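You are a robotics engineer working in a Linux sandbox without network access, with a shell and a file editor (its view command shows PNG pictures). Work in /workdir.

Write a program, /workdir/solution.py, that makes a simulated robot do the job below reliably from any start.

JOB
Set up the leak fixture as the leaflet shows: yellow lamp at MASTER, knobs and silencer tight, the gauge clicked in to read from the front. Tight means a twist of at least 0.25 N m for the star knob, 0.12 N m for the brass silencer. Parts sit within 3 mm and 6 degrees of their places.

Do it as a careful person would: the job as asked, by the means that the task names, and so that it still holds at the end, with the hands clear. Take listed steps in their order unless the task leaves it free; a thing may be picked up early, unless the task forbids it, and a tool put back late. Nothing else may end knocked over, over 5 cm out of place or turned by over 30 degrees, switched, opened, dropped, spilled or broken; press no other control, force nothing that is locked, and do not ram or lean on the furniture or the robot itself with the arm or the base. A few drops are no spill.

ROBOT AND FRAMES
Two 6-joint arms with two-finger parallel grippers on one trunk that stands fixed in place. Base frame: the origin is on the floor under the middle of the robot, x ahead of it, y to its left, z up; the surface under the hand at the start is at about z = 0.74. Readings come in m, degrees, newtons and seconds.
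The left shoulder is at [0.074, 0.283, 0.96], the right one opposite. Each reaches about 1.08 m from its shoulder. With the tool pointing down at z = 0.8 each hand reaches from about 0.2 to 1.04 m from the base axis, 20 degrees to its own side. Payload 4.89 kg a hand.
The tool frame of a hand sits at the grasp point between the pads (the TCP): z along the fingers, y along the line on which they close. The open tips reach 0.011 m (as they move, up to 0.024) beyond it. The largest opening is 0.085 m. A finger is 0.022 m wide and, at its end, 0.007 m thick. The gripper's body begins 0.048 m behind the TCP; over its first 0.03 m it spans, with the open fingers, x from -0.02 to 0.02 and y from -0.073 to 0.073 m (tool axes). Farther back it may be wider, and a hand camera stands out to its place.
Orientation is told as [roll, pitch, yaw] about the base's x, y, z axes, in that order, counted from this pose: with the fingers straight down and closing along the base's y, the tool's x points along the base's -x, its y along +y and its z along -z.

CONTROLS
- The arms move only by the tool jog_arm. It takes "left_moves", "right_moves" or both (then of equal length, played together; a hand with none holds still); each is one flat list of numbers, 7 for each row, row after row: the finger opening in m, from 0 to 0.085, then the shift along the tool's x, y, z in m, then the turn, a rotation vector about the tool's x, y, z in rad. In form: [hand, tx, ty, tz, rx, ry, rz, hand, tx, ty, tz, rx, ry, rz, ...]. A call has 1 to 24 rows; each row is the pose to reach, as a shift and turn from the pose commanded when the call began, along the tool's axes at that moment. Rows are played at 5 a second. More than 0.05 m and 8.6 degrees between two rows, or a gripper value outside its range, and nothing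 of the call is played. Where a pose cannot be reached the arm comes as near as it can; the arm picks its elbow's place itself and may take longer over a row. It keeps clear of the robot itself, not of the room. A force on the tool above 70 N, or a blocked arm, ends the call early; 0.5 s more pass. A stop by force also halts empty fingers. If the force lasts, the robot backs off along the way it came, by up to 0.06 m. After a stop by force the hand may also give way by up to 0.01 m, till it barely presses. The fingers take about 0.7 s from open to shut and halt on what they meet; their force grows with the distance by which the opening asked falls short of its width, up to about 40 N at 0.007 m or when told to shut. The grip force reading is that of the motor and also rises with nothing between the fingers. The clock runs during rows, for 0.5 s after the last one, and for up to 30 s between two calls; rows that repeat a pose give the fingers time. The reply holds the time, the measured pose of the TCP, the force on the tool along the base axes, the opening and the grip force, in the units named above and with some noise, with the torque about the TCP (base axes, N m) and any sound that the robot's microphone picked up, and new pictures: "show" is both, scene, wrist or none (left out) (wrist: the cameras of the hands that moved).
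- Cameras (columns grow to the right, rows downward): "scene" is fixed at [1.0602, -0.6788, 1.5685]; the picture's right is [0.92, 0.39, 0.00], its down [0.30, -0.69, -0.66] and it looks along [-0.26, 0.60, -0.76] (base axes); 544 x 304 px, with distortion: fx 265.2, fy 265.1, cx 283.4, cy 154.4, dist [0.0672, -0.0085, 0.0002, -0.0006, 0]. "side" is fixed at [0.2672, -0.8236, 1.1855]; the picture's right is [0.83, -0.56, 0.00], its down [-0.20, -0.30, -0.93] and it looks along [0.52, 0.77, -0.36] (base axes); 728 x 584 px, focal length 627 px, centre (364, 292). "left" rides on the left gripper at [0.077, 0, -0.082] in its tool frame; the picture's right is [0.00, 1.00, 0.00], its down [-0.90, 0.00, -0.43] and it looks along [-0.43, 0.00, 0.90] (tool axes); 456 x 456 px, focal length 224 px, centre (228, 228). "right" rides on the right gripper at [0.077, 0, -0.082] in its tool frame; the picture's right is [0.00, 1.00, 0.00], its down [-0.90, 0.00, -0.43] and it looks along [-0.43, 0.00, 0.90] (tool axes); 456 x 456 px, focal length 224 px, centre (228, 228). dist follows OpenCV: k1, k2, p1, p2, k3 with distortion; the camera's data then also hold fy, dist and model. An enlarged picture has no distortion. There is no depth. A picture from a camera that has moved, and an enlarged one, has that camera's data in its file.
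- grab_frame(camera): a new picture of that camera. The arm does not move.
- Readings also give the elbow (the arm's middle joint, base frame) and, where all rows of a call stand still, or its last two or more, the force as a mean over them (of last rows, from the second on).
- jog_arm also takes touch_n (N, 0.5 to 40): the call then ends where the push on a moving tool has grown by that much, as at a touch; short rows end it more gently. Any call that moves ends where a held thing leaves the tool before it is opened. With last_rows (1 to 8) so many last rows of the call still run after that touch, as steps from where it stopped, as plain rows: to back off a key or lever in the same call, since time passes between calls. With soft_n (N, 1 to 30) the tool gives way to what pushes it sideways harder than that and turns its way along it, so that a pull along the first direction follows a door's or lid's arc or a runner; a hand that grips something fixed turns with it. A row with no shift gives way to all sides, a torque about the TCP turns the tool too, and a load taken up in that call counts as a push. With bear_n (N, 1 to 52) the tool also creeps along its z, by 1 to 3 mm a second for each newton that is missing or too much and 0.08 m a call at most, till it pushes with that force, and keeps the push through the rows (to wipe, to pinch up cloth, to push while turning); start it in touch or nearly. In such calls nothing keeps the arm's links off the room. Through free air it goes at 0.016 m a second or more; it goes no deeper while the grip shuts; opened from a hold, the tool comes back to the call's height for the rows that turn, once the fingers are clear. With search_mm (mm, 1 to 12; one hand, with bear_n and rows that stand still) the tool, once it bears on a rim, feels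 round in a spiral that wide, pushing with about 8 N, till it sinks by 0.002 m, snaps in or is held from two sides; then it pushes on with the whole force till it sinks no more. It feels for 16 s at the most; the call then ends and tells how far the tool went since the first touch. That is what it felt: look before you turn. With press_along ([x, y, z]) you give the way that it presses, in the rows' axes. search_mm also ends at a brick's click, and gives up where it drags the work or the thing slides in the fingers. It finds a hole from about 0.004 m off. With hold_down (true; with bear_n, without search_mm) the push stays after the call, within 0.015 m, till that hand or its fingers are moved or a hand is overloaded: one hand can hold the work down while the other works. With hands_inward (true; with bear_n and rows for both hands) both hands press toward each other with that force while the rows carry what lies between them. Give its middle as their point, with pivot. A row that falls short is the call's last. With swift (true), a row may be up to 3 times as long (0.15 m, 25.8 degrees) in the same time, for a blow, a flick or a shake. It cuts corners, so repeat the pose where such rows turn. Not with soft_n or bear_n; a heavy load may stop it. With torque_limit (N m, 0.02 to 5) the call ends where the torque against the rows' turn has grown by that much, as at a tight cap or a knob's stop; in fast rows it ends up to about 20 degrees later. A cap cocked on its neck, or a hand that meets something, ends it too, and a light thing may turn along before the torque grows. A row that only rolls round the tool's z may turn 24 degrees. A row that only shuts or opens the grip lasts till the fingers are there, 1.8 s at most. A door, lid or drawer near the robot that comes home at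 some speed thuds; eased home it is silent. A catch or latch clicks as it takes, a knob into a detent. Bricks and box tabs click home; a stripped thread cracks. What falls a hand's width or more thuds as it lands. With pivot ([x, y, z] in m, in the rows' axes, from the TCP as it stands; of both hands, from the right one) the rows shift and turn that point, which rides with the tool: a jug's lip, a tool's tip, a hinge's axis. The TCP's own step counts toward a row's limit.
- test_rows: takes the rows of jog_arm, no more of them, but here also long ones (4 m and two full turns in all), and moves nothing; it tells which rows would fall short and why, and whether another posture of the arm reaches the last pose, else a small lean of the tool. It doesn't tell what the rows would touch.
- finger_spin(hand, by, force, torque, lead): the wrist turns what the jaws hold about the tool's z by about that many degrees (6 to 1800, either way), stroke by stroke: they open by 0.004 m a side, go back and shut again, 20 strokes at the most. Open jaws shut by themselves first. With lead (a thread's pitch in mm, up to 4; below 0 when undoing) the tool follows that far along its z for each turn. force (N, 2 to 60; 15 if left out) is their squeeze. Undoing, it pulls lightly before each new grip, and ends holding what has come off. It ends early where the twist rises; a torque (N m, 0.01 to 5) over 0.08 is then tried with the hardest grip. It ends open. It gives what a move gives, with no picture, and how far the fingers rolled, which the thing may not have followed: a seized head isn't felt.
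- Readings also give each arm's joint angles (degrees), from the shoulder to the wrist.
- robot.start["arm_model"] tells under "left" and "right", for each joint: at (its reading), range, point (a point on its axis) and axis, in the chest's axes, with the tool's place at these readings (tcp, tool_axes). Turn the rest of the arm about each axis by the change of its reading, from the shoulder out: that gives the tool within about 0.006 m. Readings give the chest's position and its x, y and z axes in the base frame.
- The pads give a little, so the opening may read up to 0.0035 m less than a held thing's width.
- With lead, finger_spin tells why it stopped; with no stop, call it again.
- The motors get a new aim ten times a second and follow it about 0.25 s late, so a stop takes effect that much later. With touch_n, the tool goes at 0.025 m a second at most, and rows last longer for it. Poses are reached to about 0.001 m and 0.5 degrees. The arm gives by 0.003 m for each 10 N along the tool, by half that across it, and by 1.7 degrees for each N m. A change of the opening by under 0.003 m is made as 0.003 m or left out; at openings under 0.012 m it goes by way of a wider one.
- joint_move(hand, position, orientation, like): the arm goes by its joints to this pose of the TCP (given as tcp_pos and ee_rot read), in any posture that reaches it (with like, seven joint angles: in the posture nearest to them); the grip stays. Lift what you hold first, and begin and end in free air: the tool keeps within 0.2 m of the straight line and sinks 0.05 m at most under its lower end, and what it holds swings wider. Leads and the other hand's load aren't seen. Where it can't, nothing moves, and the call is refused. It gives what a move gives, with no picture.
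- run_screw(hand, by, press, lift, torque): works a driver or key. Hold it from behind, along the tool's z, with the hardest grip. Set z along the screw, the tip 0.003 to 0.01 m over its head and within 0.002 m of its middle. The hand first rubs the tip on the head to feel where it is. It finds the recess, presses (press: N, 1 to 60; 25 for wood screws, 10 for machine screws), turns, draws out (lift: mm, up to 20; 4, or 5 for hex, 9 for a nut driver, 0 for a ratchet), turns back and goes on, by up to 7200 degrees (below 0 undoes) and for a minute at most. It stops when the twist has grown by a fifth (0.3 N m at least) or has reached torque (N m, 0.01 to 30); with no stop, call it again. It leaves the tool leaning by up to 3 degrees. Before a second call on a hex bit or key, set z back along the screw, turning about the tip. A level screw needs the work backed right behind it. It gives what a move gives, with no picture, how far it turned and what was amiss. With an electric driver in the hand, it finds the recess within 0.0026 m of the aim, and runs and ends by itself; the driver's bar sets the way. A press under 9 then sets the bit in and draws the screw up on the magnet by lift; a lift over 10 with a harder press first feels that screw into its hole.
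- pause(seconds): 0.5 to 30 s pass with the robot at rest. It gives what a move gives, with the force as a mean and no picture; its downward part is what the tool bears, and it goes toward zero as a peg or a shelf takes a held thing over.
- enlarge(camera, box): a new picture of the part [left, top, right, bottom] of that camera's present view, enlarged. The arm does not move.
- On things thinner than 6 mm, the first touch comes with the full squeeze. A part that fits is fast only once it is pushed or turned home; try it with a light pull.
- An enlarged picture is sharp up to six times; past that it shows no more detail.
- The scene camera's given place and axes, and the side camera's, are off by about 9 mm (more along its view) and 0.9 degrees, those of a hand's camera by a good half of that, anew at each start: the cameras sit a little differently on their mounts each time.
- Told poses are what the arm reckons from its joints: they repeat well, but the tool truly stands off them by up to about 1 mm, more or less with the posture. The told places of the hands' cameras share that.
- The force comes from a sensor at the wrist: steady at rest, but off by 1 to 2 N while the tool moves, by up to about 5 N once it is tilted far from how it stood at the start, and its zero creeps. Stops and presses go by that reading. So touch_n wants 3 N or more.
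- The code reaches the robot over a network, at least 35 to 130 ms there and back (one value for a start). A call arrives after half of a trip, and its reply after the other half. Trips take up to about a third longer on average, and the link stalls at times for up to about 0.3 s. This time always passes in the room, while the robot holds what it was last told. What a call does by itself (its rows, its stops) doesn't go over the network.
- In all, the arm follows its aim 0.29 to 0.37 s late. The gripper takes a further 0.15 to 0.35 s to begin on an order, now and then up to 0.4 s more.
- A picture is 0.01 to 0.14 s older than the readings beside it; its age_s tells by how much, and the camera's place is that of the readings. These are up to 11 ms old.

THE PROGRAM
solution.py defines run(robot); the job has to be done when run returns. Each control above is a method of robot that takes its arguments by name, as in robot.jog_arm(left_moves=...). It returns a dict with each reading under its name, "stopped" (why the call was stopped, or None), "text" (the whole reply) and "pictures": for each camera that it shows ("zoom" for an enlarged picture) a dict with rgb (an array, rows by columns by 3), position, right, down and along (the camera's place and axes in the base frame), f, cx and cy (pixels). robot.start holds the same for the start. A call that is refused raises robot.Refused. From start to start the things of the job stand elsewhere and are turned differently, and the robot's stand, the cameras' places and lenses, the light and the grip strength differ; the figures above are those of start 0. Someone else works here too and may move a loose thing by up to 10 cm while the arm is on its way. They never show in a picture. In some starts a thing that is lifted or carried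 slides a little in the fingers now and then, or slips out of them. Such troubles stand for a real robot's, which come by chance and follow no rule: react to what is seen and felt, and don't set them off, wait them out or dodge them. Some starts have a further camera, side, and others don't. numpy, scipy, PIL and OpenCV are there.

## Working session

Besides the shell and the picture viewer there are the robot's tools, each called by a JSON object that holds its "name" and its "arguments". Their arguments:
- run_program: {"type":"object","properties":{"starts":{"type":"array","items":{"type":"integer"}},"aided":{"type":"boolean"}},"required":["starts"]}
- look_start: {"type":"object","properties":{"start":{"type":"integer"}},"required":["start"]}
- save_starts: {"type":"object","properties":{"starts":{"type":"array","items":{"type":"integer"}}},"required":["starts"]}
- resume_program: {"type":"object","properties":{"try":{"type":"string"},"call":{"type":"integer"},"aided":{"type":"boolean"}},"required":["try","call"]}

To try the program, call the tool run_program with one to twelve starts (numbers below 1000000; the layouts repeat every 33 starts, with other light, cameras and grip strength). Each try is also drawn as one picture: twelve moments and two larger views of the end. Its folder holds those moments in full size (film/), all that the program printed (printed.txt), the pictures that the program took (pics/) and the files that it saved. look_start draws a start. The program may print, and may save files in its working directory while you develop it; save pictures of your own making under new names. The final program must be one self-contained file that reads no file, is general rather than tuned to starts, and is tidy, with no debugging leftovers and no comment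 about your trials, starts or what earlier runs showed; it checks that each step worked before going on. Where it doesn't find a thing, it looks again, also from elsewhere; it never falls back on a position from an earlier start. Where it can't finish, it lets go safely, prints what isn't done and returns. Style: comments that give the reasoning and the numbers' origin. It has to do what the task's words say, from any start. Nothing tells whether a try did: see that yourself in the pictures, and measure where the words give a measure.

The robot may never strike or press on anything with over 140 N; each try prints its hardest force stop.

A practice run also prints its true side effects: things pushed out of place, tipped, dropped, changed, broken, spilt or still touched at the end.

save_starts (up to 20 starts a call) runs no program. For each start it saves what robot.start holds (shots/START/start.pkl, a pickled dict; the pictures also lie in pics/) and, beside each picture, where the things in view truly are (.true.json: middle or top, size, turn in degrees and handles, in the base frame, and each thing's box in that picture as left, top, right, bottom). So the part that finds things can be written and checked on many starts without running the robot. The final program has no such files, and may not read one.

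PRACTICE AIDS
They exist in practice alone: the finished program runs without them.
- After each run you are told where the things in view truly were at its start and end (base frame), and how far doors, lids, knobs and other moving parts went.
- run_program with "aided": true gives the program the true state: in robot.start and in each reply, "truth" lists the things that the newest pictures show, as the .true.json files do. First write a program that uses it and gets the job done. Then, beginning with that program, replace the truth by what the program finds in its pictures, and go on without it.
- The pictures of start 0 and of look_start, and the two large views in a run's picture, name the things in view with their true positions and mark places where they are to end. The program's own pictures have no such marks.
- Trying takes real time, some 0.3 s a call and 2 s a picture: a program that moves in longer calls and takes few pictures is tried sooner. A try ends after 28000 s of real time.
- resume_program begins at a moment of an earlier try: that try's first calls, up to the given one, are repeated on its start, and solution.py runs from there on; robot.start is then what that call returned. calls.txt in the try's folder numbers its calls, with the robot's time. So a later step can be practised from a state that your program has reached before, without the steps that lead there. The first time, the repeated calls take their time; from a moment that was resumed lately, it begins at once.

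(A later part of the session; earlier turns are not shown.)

View /tmp/a.png

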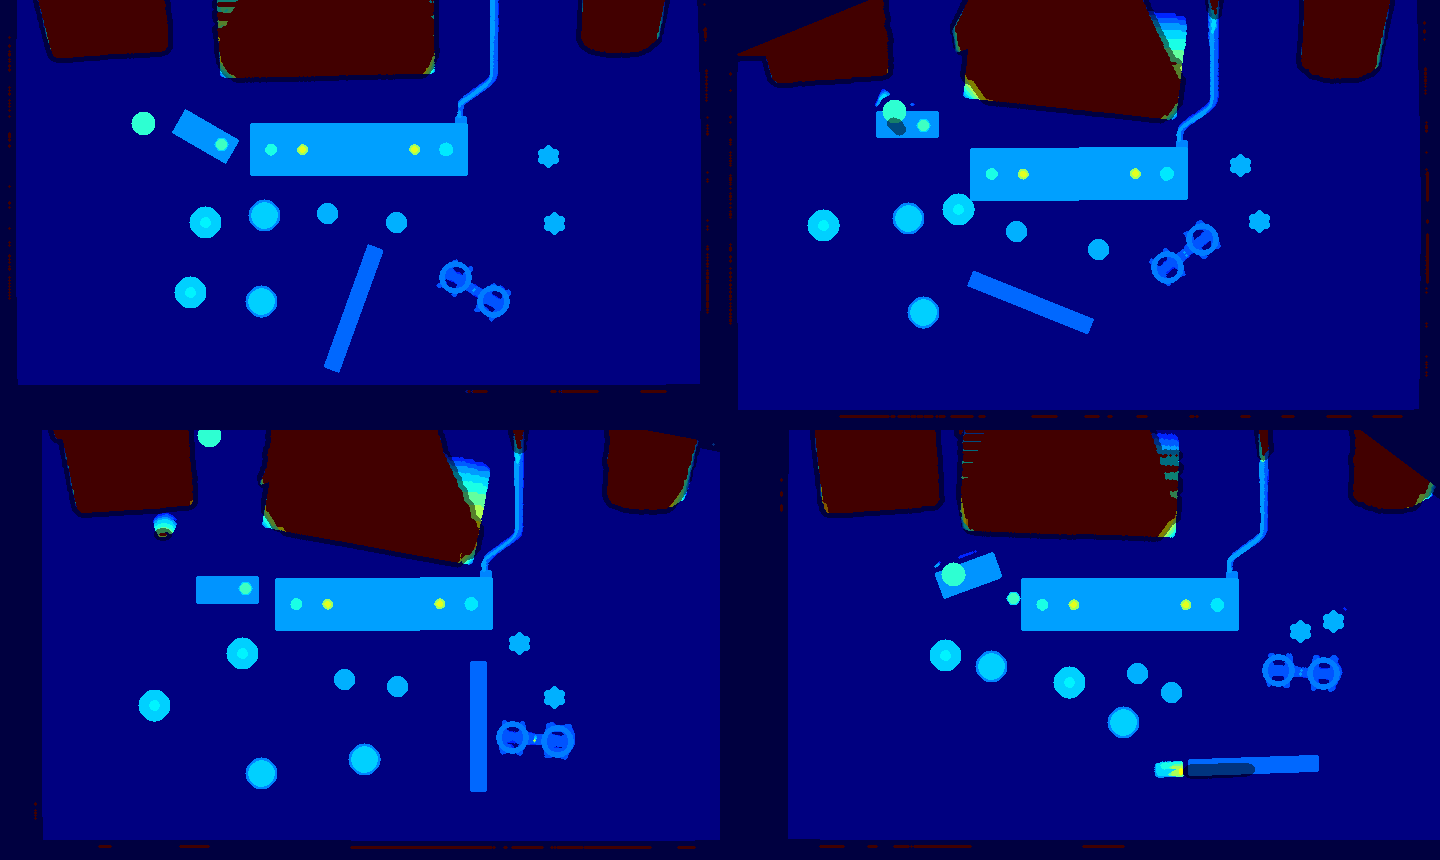

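```bash
cd /workdir/dev; ls -la; cat mk; cat a_core.py
```

```text
total 188
drwxr-xr-x 2 agent agent  4096 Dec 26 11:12 .
drwxr-xr-x 7 agent agent  4096 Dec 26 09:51 ..
-rw-r--r-- 1 agent agent  8654 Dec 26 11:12 a_core.py
-rw-r--r-- 1 agent agent 11792 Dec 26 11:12 b_see.py
-rw-r--r-- 1 agent agent  4827 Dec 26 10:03 ba.py
-rw-r--r-- 1 agent agent   718 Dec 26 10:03 ba0.json
-rw-r--r-- 1 agent agent   886 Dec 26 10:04 ba1.json
-rw-r--r-- 1 agent agent  1016 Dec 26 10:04 ba2.py
-rw-r--r-- 1 agent agent  1050 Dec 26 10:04 ba3.py
-rw-r--r-- 1 agent agent  1406 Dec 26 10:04 ba4.py
-rw-r--r-- 1 agent agent  3703 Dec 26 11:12 c_shapes.py
-rw-r--r-- 1 agent agent 10432 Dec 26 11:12 d_find.py
-rw-r--r-- 1 agent agent  1328 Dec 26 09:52 e1.py
-rw-r--r-- 1 agent agent  1060 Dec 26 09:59 e2.py
-rw-r--r-- 1 agent agent   999 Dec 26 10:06 e3.py
-rw-r--r-- 1 agent agent  6712 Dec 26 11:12 e_plan.py
-rw-r--r-- 1 agent agent  2087 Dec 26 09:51 lib0.py
-rwxr-xr-x 1 agent agent   625 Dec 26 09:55 m.py
-rwxr-xr-x 1 agent agent   112 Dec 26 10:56 mk
-rw-r--r-- 1 agent agent   904 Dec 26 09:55 mont.py
-rw-r--r-- 1 agent agent   293 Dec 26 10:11 mount0.pkl
-rw-r--r-- 1 agent agent  1855 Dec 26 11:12 off.py
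-rw-r--r-- 1 agent agent  1343 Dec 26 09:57 ortho.py
-rw-r--r-- 1 agent agent  1352 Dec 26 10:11 t1.py
-rw-r--r-- 1 agent agent  1352 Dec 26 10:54 t2.py
-rw-r--r-- 1 agent agent   302 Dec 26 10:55 t3.py
-rw-r--r-- 1 agent agent  1299 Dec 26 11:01 t4.py
-rw-r--r-- 1 agent agent  1208 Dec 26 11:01 t5.py
-rw-r--r-- 1 agent agent   660 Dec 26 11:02 t6.py
-rw-r--r-- 1 agent agent  3141 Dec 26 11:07 t7.py
-rw-r--r-- 1 agent agent   828 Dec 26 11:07 t8.py
-rw-r--r-- 1 agent agent  2084 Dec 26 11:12 t9.py
-rw-r--r-- 1 agent agent  1464 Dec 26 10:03 vt.py
-rw-r--r-- 1 agent agent   979 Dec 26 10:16 x1.py
-rw-r--r-- 1 agent agent  1292 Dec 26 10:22 x2.py
-rw-r--r-- 1 agent agent   745 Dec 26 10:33 x3.py
-rw-r--r-- 1 agent agent  2804 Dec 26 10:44 x4.py
-rw-r--r-- 1 agent agent  1267 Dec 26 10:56 x5.py
-rw-r--r-- 1 agent agent  2541 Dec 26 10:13 x_common.py
#!/bin/bash
cd /workdir/dev; cat a_core.py b_see.py c_shapes.py d_find.py x_common.py $1 > ../solution.py; date
from collections import namedtuple
from functools import cache
from itertools import combinations

import cv2
import numpy as np
from scipy.optimize import least_squares
from scipy.spatial.transform import Rotation

MM = 0.001
BENCH = 0.74
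UP = np.array([0.0, 0.0, 1.0])


# ---------------------------------------------------------------- poses (4 x 4 matrices)

def shift(x=0.0, y=0.0, z=0.0):
    pose = np.eye(4)
    pose[:3, 3] = x, y, z
    return pose


def turn(axis, degrees):
    i, j = {'x': (1, 2), 'y': (2, 0), 'z': (0, 1)}[axis]
    pose = np.eye(4)
    pose[i, i] = pose[j, j] = np.cos(np.radians(degrees))
    pose[j, i] = np.sin(np.radians(degrees))
    pose[i, j] = -pose[j, i]
    return pose


def twist(vector):
    """Pose from a shift and a rotation vector."""
    pose = shift(*vector[:3])
    pose[:3, :3] = cv2.Rodrigues(np.array(vector[3:6], float))[0]
    return pose


def untwist(pose):
    return np.r_[pose[:3, 3], Rotation.from_matrix(pose[:3, :3]).as_rotvec()]


def apply(pose, points):
    return np.asarray(points) @ pose[:3, :3].T + pose[:3, 3]


def wrap(degrees, period=360):
    return (degrees + period / 2) % period - period / 2


def yaw_of(pose):
    """Heading read off the y axis, which stays level when a hand tilts."""
    return np.degrees(np.arctan2(-pose[0, 1], pose[1, 1]))


def lean_of(pose):
    return np.degrees(np.arccos(np.clip(pose[2, 2], -1, 1)))


def raised(pose, height):
    return shift(z=height) @ pose


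def hand_pose(point, yaw, tilt=0.0):
    """Fingers down, turned by yaw, then tilted about their closing line to point ahead."""
    return shift(*point) @ turn('z', yaw) @ turn('y', 180 - tilt)


inv = np.linalg.inv


class Trouble(Exception):
    """A step did not work as planned."""


# ---------------------------------------------------------------- the arms

WIDE = 0.085
CAMERA = shift(0.0766, 0, -0.0818) @ turn('y', -25.44) @ turn('z', 90)


def tip_depth(opening):
    """How far the finger tips reach beyond the TCP (measured by touching the bench)."""
    return np.interp(opening / MM, [0, 6, 20, 37, 48, 58, 70, 85],
                     [23.9, 24.2, 24.1, 22.8, 21.2, 19.2, 16.2, 11.0]) * MM


class Arm:
    # Link lengths from robot.start['arm_model']: upper arm and forearm together, the sideways
    # offset of the wrist, and the two wrist links.
    LINKS, OFFSET, WRIST, TOOL = 0.817, 0.134, 0.100, 0.242
    STRETCH = 0.811  # leaves the elbow bent by 14 degrees, where the arm still tracks well
    ROLL = 168       # the last joint ends at 175 degrees

    def __init__(self, robot, side):
        self.robot, self.side = robot, side
        self.sign = 1 if side == 'left' else -1
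        self.base = np.array([0.06, 0.42 * self.sign, 0.96])
        self.plate = None  # the plate's pose as this arm reckons it
        self.mount = np.zeros(6)  # how the camera truly sits against its told place
        self.lens = robot.start['pictures'].get(side) or robot.grab_frame(camera=side)['pictures'][side]
        self.read(robot.start)
        self.grip = min(WIDE, self.width)

    def read(self, reply):
        self.reply = reply
        self.pose = shift(*reply[self.side + '_tcp_pos'])
        roll, pitch, yaw = reply[self.side + '_ee_rot']
        self.pose = self.pose @ turn('z', yaw) @ turn('y', pitch) @ turn('x', roll) @ turn('y', 180)
        self.width = reply[self.side + '_width']
        self.force = np.array(reply.get(self.side + '_mean force', reply[self.side + '_contact_force']))
        self.moment = np.array(reply[self.side + '_moment'])
        log(self)
        if 'left the tool' in (reply['stopped'] or ''):
            raise Trouble('it slipped out of the fingers')
        return reply['stopped']

    def posture(self, pose):
        """Distance from shoulder to wrist, and the last joint's angle, for one or many poses."""
        along = pose[..., :3, 2]
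        wrist = pose[..., :3, 3] - self.TOOL * along - self.base
        radius = np.maximum(np.hypot(wrist[..., 0], wrist[..., 1]), self.OFFSET)
        heading = np.arctan2(wrist[..., 1], wrist[..., 0]) + self.sign * np.arcsin(self.OFFSET / radius)
        across = np.stack([-np.sin(heading), np.cos(heading), 0 * heading], -1)
        ahead = np.cross(along, across)
        ahead /= np.linalg.norm(ahead, axis=-1, keepdims=True)
        wrist = wrist - self.WRIST * ahead + self.sign * self.OFFSET * across
        roll = np.arctan2(-(ahead * pose[..., :3, 1]).sum(-1), -(ahead * pose[..., :3, 0]).sum(-1))
        return np.linalg.norm(wrist, axis=-1), np.degrees(roll)

    def reaches(self, pose, margin=0.0):
        stretch, roll = self.posture(pose)
        return (stretch < self.STRETCH - margin) & (np.abs(roll) < self.ROLL)

    def within_reach(self, pose):
        """The pose, drawn towards the shoulder as far as the arm's length asks."""
        for _ in range(4):
            excess = self.posture(pose)[0] - self.STRETCH
            if excess <= 0:
                break
            inward = (self.base - pose[:3, 3]) * [1, 1, 0]
            pose = shift(*inward * excess / np.linalg.norm(inward)) @ pose
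        return pose

    def line(self, start, goal, step):
        """Poses from start to goal, turning the way round that the last joint allows."""
        swing = wrap(yaw_of(goal) - yaw_of(start))
        roll = self.posture(goal)[1] - self.posture(start)[1]
        swing += 360 * round((roll - swing) / 360)
        first, last = turn('z', -yaw_of(start)) @ start, turn('z', -yaw_of(goal)) @ goal
        first[:3, 3] = last[:3, 3] = 0
        tilt = untwist(inv(first) @ last)
        way = goal[:3, 3] - start[:3, 3]
        angle = np.hypot(swing, np.degrees(np.linalg.norm(tilt)))
        count = int(max(np.linalg.norm(way) / step, angle / 7.5)) + 1
        return [shift(*start[:3, 3] + way * t) @ turn('z', yaw_of(start) + swing * t) @ first @ twist(tilt * t)
                for t in np.arange(1, count + 1) / count]

    def play(self, poses, **options):
        """Runs the poses as rows. Returns why the arm stopped early, or None."""
        origin = self.pose
        for at in range(0, len(poses), 23):
            chunk = poses[at:at + 23]
            rows = [float(v) for pose in chunk for v in (self.grip, *untwist(inv(origin) @ pose))]
            stopped = self.read(self.robot.jog_arm(**{self.side + '_moves': rows}, **options))
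            if stopped:
                return stopped
            origin = chunk[-1]
        return None

    def move(self, *goals, step=0.035, rest=1, **options):
        poses, start = [], self.pose
        for goal in goals:
            poses += self.line(start, goal, step)
            start = goal
        return self.play([self.within_reach(pose) for pose in poses + [start] * rest], **options)

    def settle(self, goal):
        """Trims away the millimetre by which a long move may miss."""
        for _ in range(2):
            error = untwist(inv(self.pose) @ goal)
            if np.linalg.norm(error[:3]) < 0.3 * MM and np.linalg.norm(error[3:]) < 0.005:
                break
            self.move(goal, rest=2)

        self.grip = float(np.clip(opening, 0, WIDE))
        return self.play([self.pose] * 2)

    def touch(self, goal, force=5.0, step=0.004):
        """Creeps to the goal; tells whether something was met on the way."""
        return bool(self.move(goal, step=step, touch_n=force))

    def bear(self, force, rows=4, **options):
        """Presses straight down with this force, then takes back what the arm has given (0.3 mm a newton)."""
        free = self.force[2]
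        self.play([self.pose] * rows, bear_n=force, press_along=[float(v) for v in -self.pose[2, :3]], **options)
        heard = self.reply.get('heard') or ''
        self.play([raised(self.pose, 0.3 * MM * max(self.force[2] - free - 2, 0))] * 2)
        return heard

    def picture(self):
        return View(self.robot.grab_frame(camera=self.side)['pictures'][self.side], self)

    def close_up(self, point, radius):
        """An enlarged picture of the ball of this radius round the point."""
        lens = self.lens
        size = lens['rgb'].shape[0]
        x, y, z = apply(inv(self.pose @ CAMERA @ twist(self.mount)), point)
        half = np.clip(lens['f'] * radius * np.linalg.norm([x, y, z]) / z ** 2, size / 12, size / 2)
        u, v = np.clip([lens['cx'] + lens['f'] * x / z, lens['cy'] + lens['f'] * y / z], half, size - half)
        box = [int(u - half), int(v - half), int(u - half) + int(2 * half), int(v - half) + int(2 * half)]
        return View(self.robot.enlarge(camera=self.side, box=box)['pictures']['zoom'], self)
```

```bash
cd /workdir/dev; cat b_see.py c_shapes.py
```

```text
# ---------------------------------------------------------------- seeing: shapes fitted to edges

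# Mixes of red, green and blue in which a thing is brighter than what lies round it.
CHANNELS = {'light': (.33, .34, .33), 'dark': (-.33, -.34, -.33), 'warm': (1, 0, -1), 'red': (1, -1, 0),
            'blue': (-.5, -.5, 1), 'pale': (0, 0, 1), 'grey': (1, 0, 0), 'black': (.3, -1, 0)}


BENCH_COLOUR = np.array([0.61, 1, 0.82])

# The bench map: square cells over all that the hands can reach.
CELL, MAP_CORNER, MAP_SIZE = 2 * MM, np.array([0.38, -0.72]), (430, 720)
WHOLE_MAP = np.s_[0:MAP_SIZE[0], 0:MAP_SIZE[1]]


def cell_place(row, column):
    return MAP_CORNER + CELL * np.array([row, column])


def cells(points):
    index = np.rint((np.asarray(points)[..., :2] - MAP_CORNER) / CELL).astype(int)
    return tuple(np.clip(index[..., k], 0, MAP_SIZE[k] - 1) for k in (0, 1))


def disc(radius, z, x=0.0, y=0.0, corners=36):
    angle = np.arange(corners) * 2 * np.pi / corners
    return np.stack([x + radius * np.cos(angle), y + radius * np.sin(angle), z + 0 * angle], 1) * MM


def turned(*profile, **where):
    """A convex turned body from (radius, height) pairs in mm."""
    return np.concatenate([disc(radius, z, **where) for radius, z in profile])


def box(xs, ys, zs):
    return np.array([(x, y, z) for x in xs for y in ys for z in zs], float) * MM


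def hand_blocks(opening):
    """The gripper as convex blocks in the tool frame, measured on side views of it."""
    half, tip = opening / 2 / MM, tip_depth(opening) / MM
    blocks = [box((-20, 20), (-42, 42), (-115, -72)), box((-15, 15), (-24, 24), (-72, -48)),
              box((-55, 40), (-38, 38), (-250, -92)), box((60, 101), (-22, 22), (-128, -90))]
    for side in (-1, 1):
        def block(width, ys, zs):
            return box((-width / 2, width / 2), [side * y for y in ys], zs)
        blocks += [block(22, (half, half + 7), (tip - 38, tip)),
                   block(16, (half + 7, half + 14), (tip - 42, tip - 6)),
                   np.r_[block(28, (half, half + 18), [tip - 39]), block(36, (half, half + 33), [tip - 47]),
                         block(40, (8, 66 + half / 6), [-85])]]
    return blocks


class View:
    """One picture of a hand's camera, with the hand's state when it was taken."""

    def __init__(self, picture, arm):
        self.arm, self.hand, self.opening = arm, arm.pose, arm.width
        self.rgb = picture['rgb'].astype(np.float32)
        self.focal = np.array([picture['f'], picture.get('fy', picture['f'])])
        self.centre = np.array([picture['cx'], picture['cy']])
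        self.told = shift(*picture['position'])
        axes = np.array([picture['right'], picture['down'], picture['along']]).T
        self.told[:3, :3] = Rotation.from_matrix(axes).as_matrix()
        self.zoom = picture['f'] / 224
        self.layers = {}

    def camera(self):
        return self.told @ twist(self.arm.mount)

    def pixels(self, points):
        """Where points given in the camera's frame appear."""
        xy = points[..., :2] / np.maximum(points[..., 2:], 0.005)
        return self.centre + self.focal * xy

    def project(self, points):
        return self.pixels(apply(inv(self.camera()), points))

    def from_above(self, image, height, area):
        """The image redrawn on the cells of the bench map, as if all it shows lay at this height."""
        to_camera = inv(self.camera()) @ shift(*cell_place(area[0].start, area[1].start), height)
        lens = np.array([[self.focal[0], 0, self.centre[0] - 0.5], [0, self.focal[1], self.centre[1] - 0.5], [0, 0, 1]])
        warp = lens @ (to_camera[:3, [1, 0, 3]] * [CELL, CELL, 1])
        rows, columns = (np.arange(part.stop - part.start) for part in area)
        ahead = warp[2, 0] * columns + warp[2, 1] * rows[:, None] + warp[2, 2] > 0.02
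        flat = cv2.warpPerspective(image, warp, ahead.shape[::-1], flags=cv2.INTER_LINEAR | cv2.WARP_INVERSE_MAP)
        return flat * ahead

    def colour(self, name):
        """Mask of the unhidden pixels of one colour; the green bench sets white balance and exposure."""
        if 'colours' not in self.layers:
            red, green, blue = self.rgb.transpose(2, 0, 1)
            bench = (green > 1.25 * red) & (green > 1.05 * blue) & (green > 40)
            gain = BENCH_COLOUR / (np.median(self.rgb[bench], 0) if bench.mean() > 0.02 else 125 * BENCH_COLOUR)
            hue, depth, light = cv2.cvtColor(np.float32(self.rgb * gain), cv2.COLOR_RGB2HSV).transpose(2, 0, 1)
            bench = (abs(hue - 152) < 30) & (depth > 0.22) & (light > 0.2)
            self.layers['colours'] = {
                'any': light >= 0, 'bench': bench,
                'blue': (abs(hue - 220) < 25) & (depth > 0.45),
                'red': (abs(wrap(hue - 3)) < 22) & (depth > 0.35),
                'gold': (abs(hue - 46) < 19) & (depth > 0.42) & (light > 0.3),
                'pale': ~bench & (depth < 0.42) & (light > 0.95),
                'black': ~bench & ((depth < 0.3) & (light < 0.95) | (light < 0.3))}
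        return np.float32(self.layers['colours'][name]) * self.unhidden()

    def layer(self, channel):
        if channel not in self.layers:
            self.layers[channel] = cv2.GaussianBlur(self.rgb @ np.float32(CHANNELS[channel]), (0, 0), 0.7)
        return self.layers[channel]

    def unhidden(self):
        """Mask of the pixels that the hand itself does not cover."""
        if 'hand' not in self.layers:
            mask = np.ones(self.rgb.shape[:2], np.uint8)
            for block in hand_blocks(self.opening)[:2] + hand_blocks(self.opening)[4:]:
                corners = np.clip(self.project(apply(self.hand, block)), -2e4, 2e4)
                cv2.fillConvexPoly(mask, cv2.convexHull(np.int32(corners)), 0)
            self.layers['hand'] = cv2.erode(mask, np.ones((2 * int(3 * self.zoom) + 1,) * 2, np.uint8))
        return self.layers['hand']

    def shows(self, pixels):
        return sample(self.unhidden(), pixels, cv2.INTER_NEAREST, cv2.BORDER_CONSTANT) > 0


def sample(image, pixels, how=cv2.INTER_LINEAR, border=cv2.BORDER_REPLICATE):
    """The image's values at these places (a pixel's middle lies at its index plus a half)."""
    shape = pixels.shape[:-1]
    grid = np.float32(np.clip(pixels, -3e4, 3e4) - 0.5).reshape(shape[0], -1, 2)
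    return cv2.remap(image, grid, None, how, borderMode=border).reshape(shape + image.shape[2:])


def outline(view, pose, shape):
    """Points along the outline that a shape would show: (channel, points, outward normals).

    A shape is a list of (channel, convex pieces); the pieces of one entry make one patch of colour."""
    to_camera = inv(view.camera()) @ pose
    for channel, pieces in shape:
        hulls = []
        for piece in pieces:
            if np.ptp(piece[:, 2]) == 0 and inv(to_camera)[2, 3] < piece[0, 2]:
                continue  # a flat face, seen from behind
            pixels = view.pixels(apply(to_camera, piece))
            order = cv2.convexHull(np.float32(pixels), returnPoints=False)[:, 0]
            side = np.roll(pixels[order], -1, 0) - pixels[order]
            length = np.linalg.norm(side, axis=1) + 1e-9
            hulls.append((piece[order], pixels[order], side[:, ::-1] * [1, -1] / length[:, None], length))
        for corners, pixels, normals, length in hulls:
            if apply(to_camera, corners)[:, 2].min() < 0.02 or length.sum() > 6000:
                continue
            run = np.r_[0, np.cumsum(length)]
            at = np.interp(np.arange(0.5, run[-1], 1.5 * view.zoom ** 0.8 + 0.5), run, np.arange(len(run)))
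            index, part = at.astype(int), (at % 1)[:, None]
            points = corners[index] * (1 - part) + np.roll(corners, -1, 0)[index] * part
            seen = view.pixels(apply(to_camera, points))
            keep = view.shows(seen) if len(seen) else np.zeros(0, bool)
            for _, others, facing, _ in hulls:
                if others is not pixels:
                    keep &= ((seen @ facing.T) - (others * facing).sum(1)).max(1) > 0.5
            if keep.any():
                yield channel, points[keep], normals[index][keep]


def find_edges(layer, pixels, normals, reach):
    """Where along each normal the layer falls most steeply, and how steeply."""
    offsets = np.arange(-reach - 1, reach + 1.01, 0.5)
    lines = pixels[:, None] + offsets[:, None] * normals[:, None]
    beside = normals[:, None, ::-1] * [0.8, -0.8]
    profile = sum(sample(layer, lines + k * beside, cv2.INTER_CUBIC) for k in (-1, 0, 1)) / 3
    fall = profile[:, :-2] - profile[:, 2:]
    best = np.argmax(fall[:, 1:-1], 1) + 1
    before, peak, after = (fall[np.arange(len(best)), best + k] for k in (-1, 0, 1))
    fraction = np.clip((before - after) / 2 / np.minimum(before - 2 * peak + after, -1e-6), -1, 1)
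    return offsets[best + 1] + fraction / 2, peak * (peak >= np.maximum(before, after))


def fit_edges(views, shape, place, spread, reach):
    """Moves a shape till its outline lies on the pictures' edges.

    place(x) gives the shape's pose and sets whatever else the unknowns x stand for; spread is how far
    each unknown may be expected from 0, and reach how far off (m) the outline may lie at first. One more
    unknown takes up the fraction of a pixel by which glare widens an outline all round.
    Returns x and the share of the outline that was found on an edge."""
    spread = np.array([*spread, 0.02])
    scaled, share = np.zeros(len(spread)), 0.0
    for scale in (1, 0.7, 0.45, 0.25, 0.12, 0):
        pose, matches, expected = place((scaled * spread)[:-1]), [], 0
        for view in views:
            found = []
            depth = max(apply(inv(view.camera()), pose[:3, 3])[2], 0.05)
            span = np.clip(scale * reach * view.focal[0] / depth, 1 + view.zoom / 3, 45)
            for channel, points, normals in outline(view, pose, shape):
                pixels = view.project(apply(pose, points))
                offset, steepness = find_edges(view.layer(channel), pixels, normals, span)
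                good = steepness > max(2.5, 0.25 * np.percentile(steepness, 80))
                found.append((points[good], (pixels + offset[:, None] * normals)[good], normals[good]))
                expected += len(points)
            if found:
                matches.append((view, span / 5, *map(np.concatenate, zip(*found))))
        if sum(len(match[2]) for match in matches) < 8:
            return (scaled * spread)[:-1], 0.0

        def misses(scaled):
            *x, glare = scaled * spread
            pose = place(np.array(x))
            return np.concatenate([(((view.project(apply(pose, points)) - edges) * normals).sum(1) + glare) / tolerance
                                   for view, tolerance, points, edges, normals in matches] + [scaled])

        solution = least_squares(misses, scaled, loss=soft_loss(len(scaled)), max_nfev=6)
        scaled = solution.x
        share = np.sum(np.abs(solution.fun[:-len(scaled)]) < 2.5) / expected
    place((scaled * spread)[:-1])
    return (scaled * spread)[:-1], share


def soft_loss(priors):
    """Cauchy loss on the edges, so that wrong matches hardly pull; plain squares on the priors."""
    def loss(z):
        rho = np.array([np.log1p(z), 1 / (1 + z), 0 * z])
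        rho[0, -priors:], rho[1, -priors:] = z[-priors:], 1
        return rho
    return loss


def fit_pose(views, shape, guess, spread, reach):
    """Fits a pose near the guess; spread is in mm and degrees about the guess's own axes (0: fixed)."""
    spread = np.array(spread) * np.repeat([MM, np.pi / 180], 3)
    free = spread > 0

    def place(x):
        vector = np.zeros(6)
        vector[free] = x
        return guess @ twist(vector)

    x, share = fit_edges(views, shape, place, spread[free], reach)
    return place(x), share



# ---------------------------------------------------------------- the kit (mm, measured in close-ups)

def ring_pieces(count=24):
    section = [(24.4, 0.8), (25.2, 0), (28.7, 0), (29.5, 0.8), (29.5, 4.2), (28.7, 5), (25.2, 5), (24.4, 4.2)]
    cuts = np.stack([disc(radius, z, corners=2 * count) for radius, z in section], 1)
    return [np.concatenate([cuts[(2 * k + j) % (2 * count)] for j in range(3)]) for k in range(count)]


# Each part's frame lies in the middle of its underside. The gauge's x points to the top of its dial.
LOBES = [turned((5.8, 10.5), (5.8, 21.4), (3.2, 24), x=x, y=y, corners=16) for x, y, _ in disc(14, 0, corners=6) / MM]
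LAMP_BODY, LENS = turned((18.5, 0), (18.5, 23), (17.6, 24)), ('pale', [disc(13.8, 23.5)])
BAR_BODY = box((-128, 128), (-14, 14), (0, 14))
HEXAGON = apply(turn('z', 30), turned((11.6, 6), (11.6, 17.5), corners=6))
SHAPES = {
    'nest': [('warm', [turned((29, 6), (29, 18)), turned((23.7, 18), (23.7, 28.5), (22.8, 29.5))])],
    'ring': [('red', ring_pieces())],
    'yellow lamp': [('warm', [LAMP_BODY]), LENS],
    'black lamp': [('black', [LAMP_BODY]), LENS],
    'bell': [('blue', [turned((29, 25), (29, 30))]), ('grey', [disc(8, 36)])],
    'bar': [('black', [BAR_BODY]), ('dark', [disc(5, 14, x=-112), disc(5, 14, x=112)])],
    'knob': [('red', LOBES + [turned((16.3, 10.5), (16.3, 21.4), (13.7, 24))])],
    'gauge': [('light', [disc(18.9, 42)]), ('black', [turned((21, 22), (21, 41), (20.2, 42))])],
    'silencer': [('warm', [turned((6, 0), (6, 6)), HEXAGON, turned((8.8, 17.5), (6, 37), (5, 38))])],
    'holder': [('light', [box((-60, 60), (-25, 25), (0, 20))])],
}

# The plate's frame lies in the middle of its top face, x to the back and y towards MASTER and GAUGE.
PLATE_TOP = BENCH + 22 * MM
PLATE = [('red', [box((-50, 50), (-215, 215), [0])]),
         ('dark', [turned((4, 0), (3.8, 0.8), x=x, y=y, corners=16) for x in (-38, 38) for y in (-203, 203)]),
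         ('warm', [box((-47.5, -33.5), (17, 73), [0]), turned((9, 0), (9, 22), y=175)])]
PLATE_BODY = [box((-50, 50), (-215, 215), (-22, 0)), box((50, 64), (-214, -196), (-22, -4)),  # with the hose's nipple
              disc(9, 22, y=175), disc(11, 12, y=-175),                                       # coupler and port
              *[disc(radius, z, y=y) for radius, z in ((8, 53), (4, 74)) for y in (-112, 112)]]  # posts and studs

# width: between the pads; floor: lowest the finger tips may go, so that they clear what the part stands on or
# goes into; entry: how deep it goes onto or into its place; levels: where it may stand above the bench
# (on the seal rest, in the holder); corners: its symmetry, 0 for round.
Kind = namedtuple('Kind', 'width height floor entry levels corners')
KINDS = {
    'nest': Kind(58, 29.5, 8, 6, [0], 0),
    'ring': Kind(5, 5, 0.7, 11.5, [12, 0], 0),
    'yellow lamp': Kind(37, 26, 13, 11.5, [0], 0),
    'black lamp': Kind(37, 26, 13, 11.5, [0], 0),
    'bell': Kind(58, 36, 8, 21, [0], 0),
    'bar': Kind(28, 14, 1.5, 21, [0], 2),
    'knob': Kind(37, 24, 9, 6.5, [0], 6),
    'gauge': Kind(42, 42, 21, 14, [6, 0], 0),
    'silencer': Kind(22, 38, 7.5, 5.5, [14, 0], 6),
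}

# The leaflet's steps: what goes where (y and z on the plate). Each height is that of the stack below it.
STEPS = [('nest', 45, -6), ('nest', -45, -6), ('ring', -45, 12), ('ring', 45, 12),
         ('yellow lamp', 45, 12), ('black lamp', -45, 12), ('bell', 45, 17), ('bell', -45, 17),
         ('bar', 0, 53), ('knob', 112, 67), ('knob', -112, 67), ('gauge', 175, 8), ('silencer', -175, 6)]

# Pitch (mm) and the twist aimed at (N m): half as much again as is asked, since the reading is noisy.
THREADS = {'knob': (1.25, 0.40), 'silencer': (1.25, 0.20)}
```

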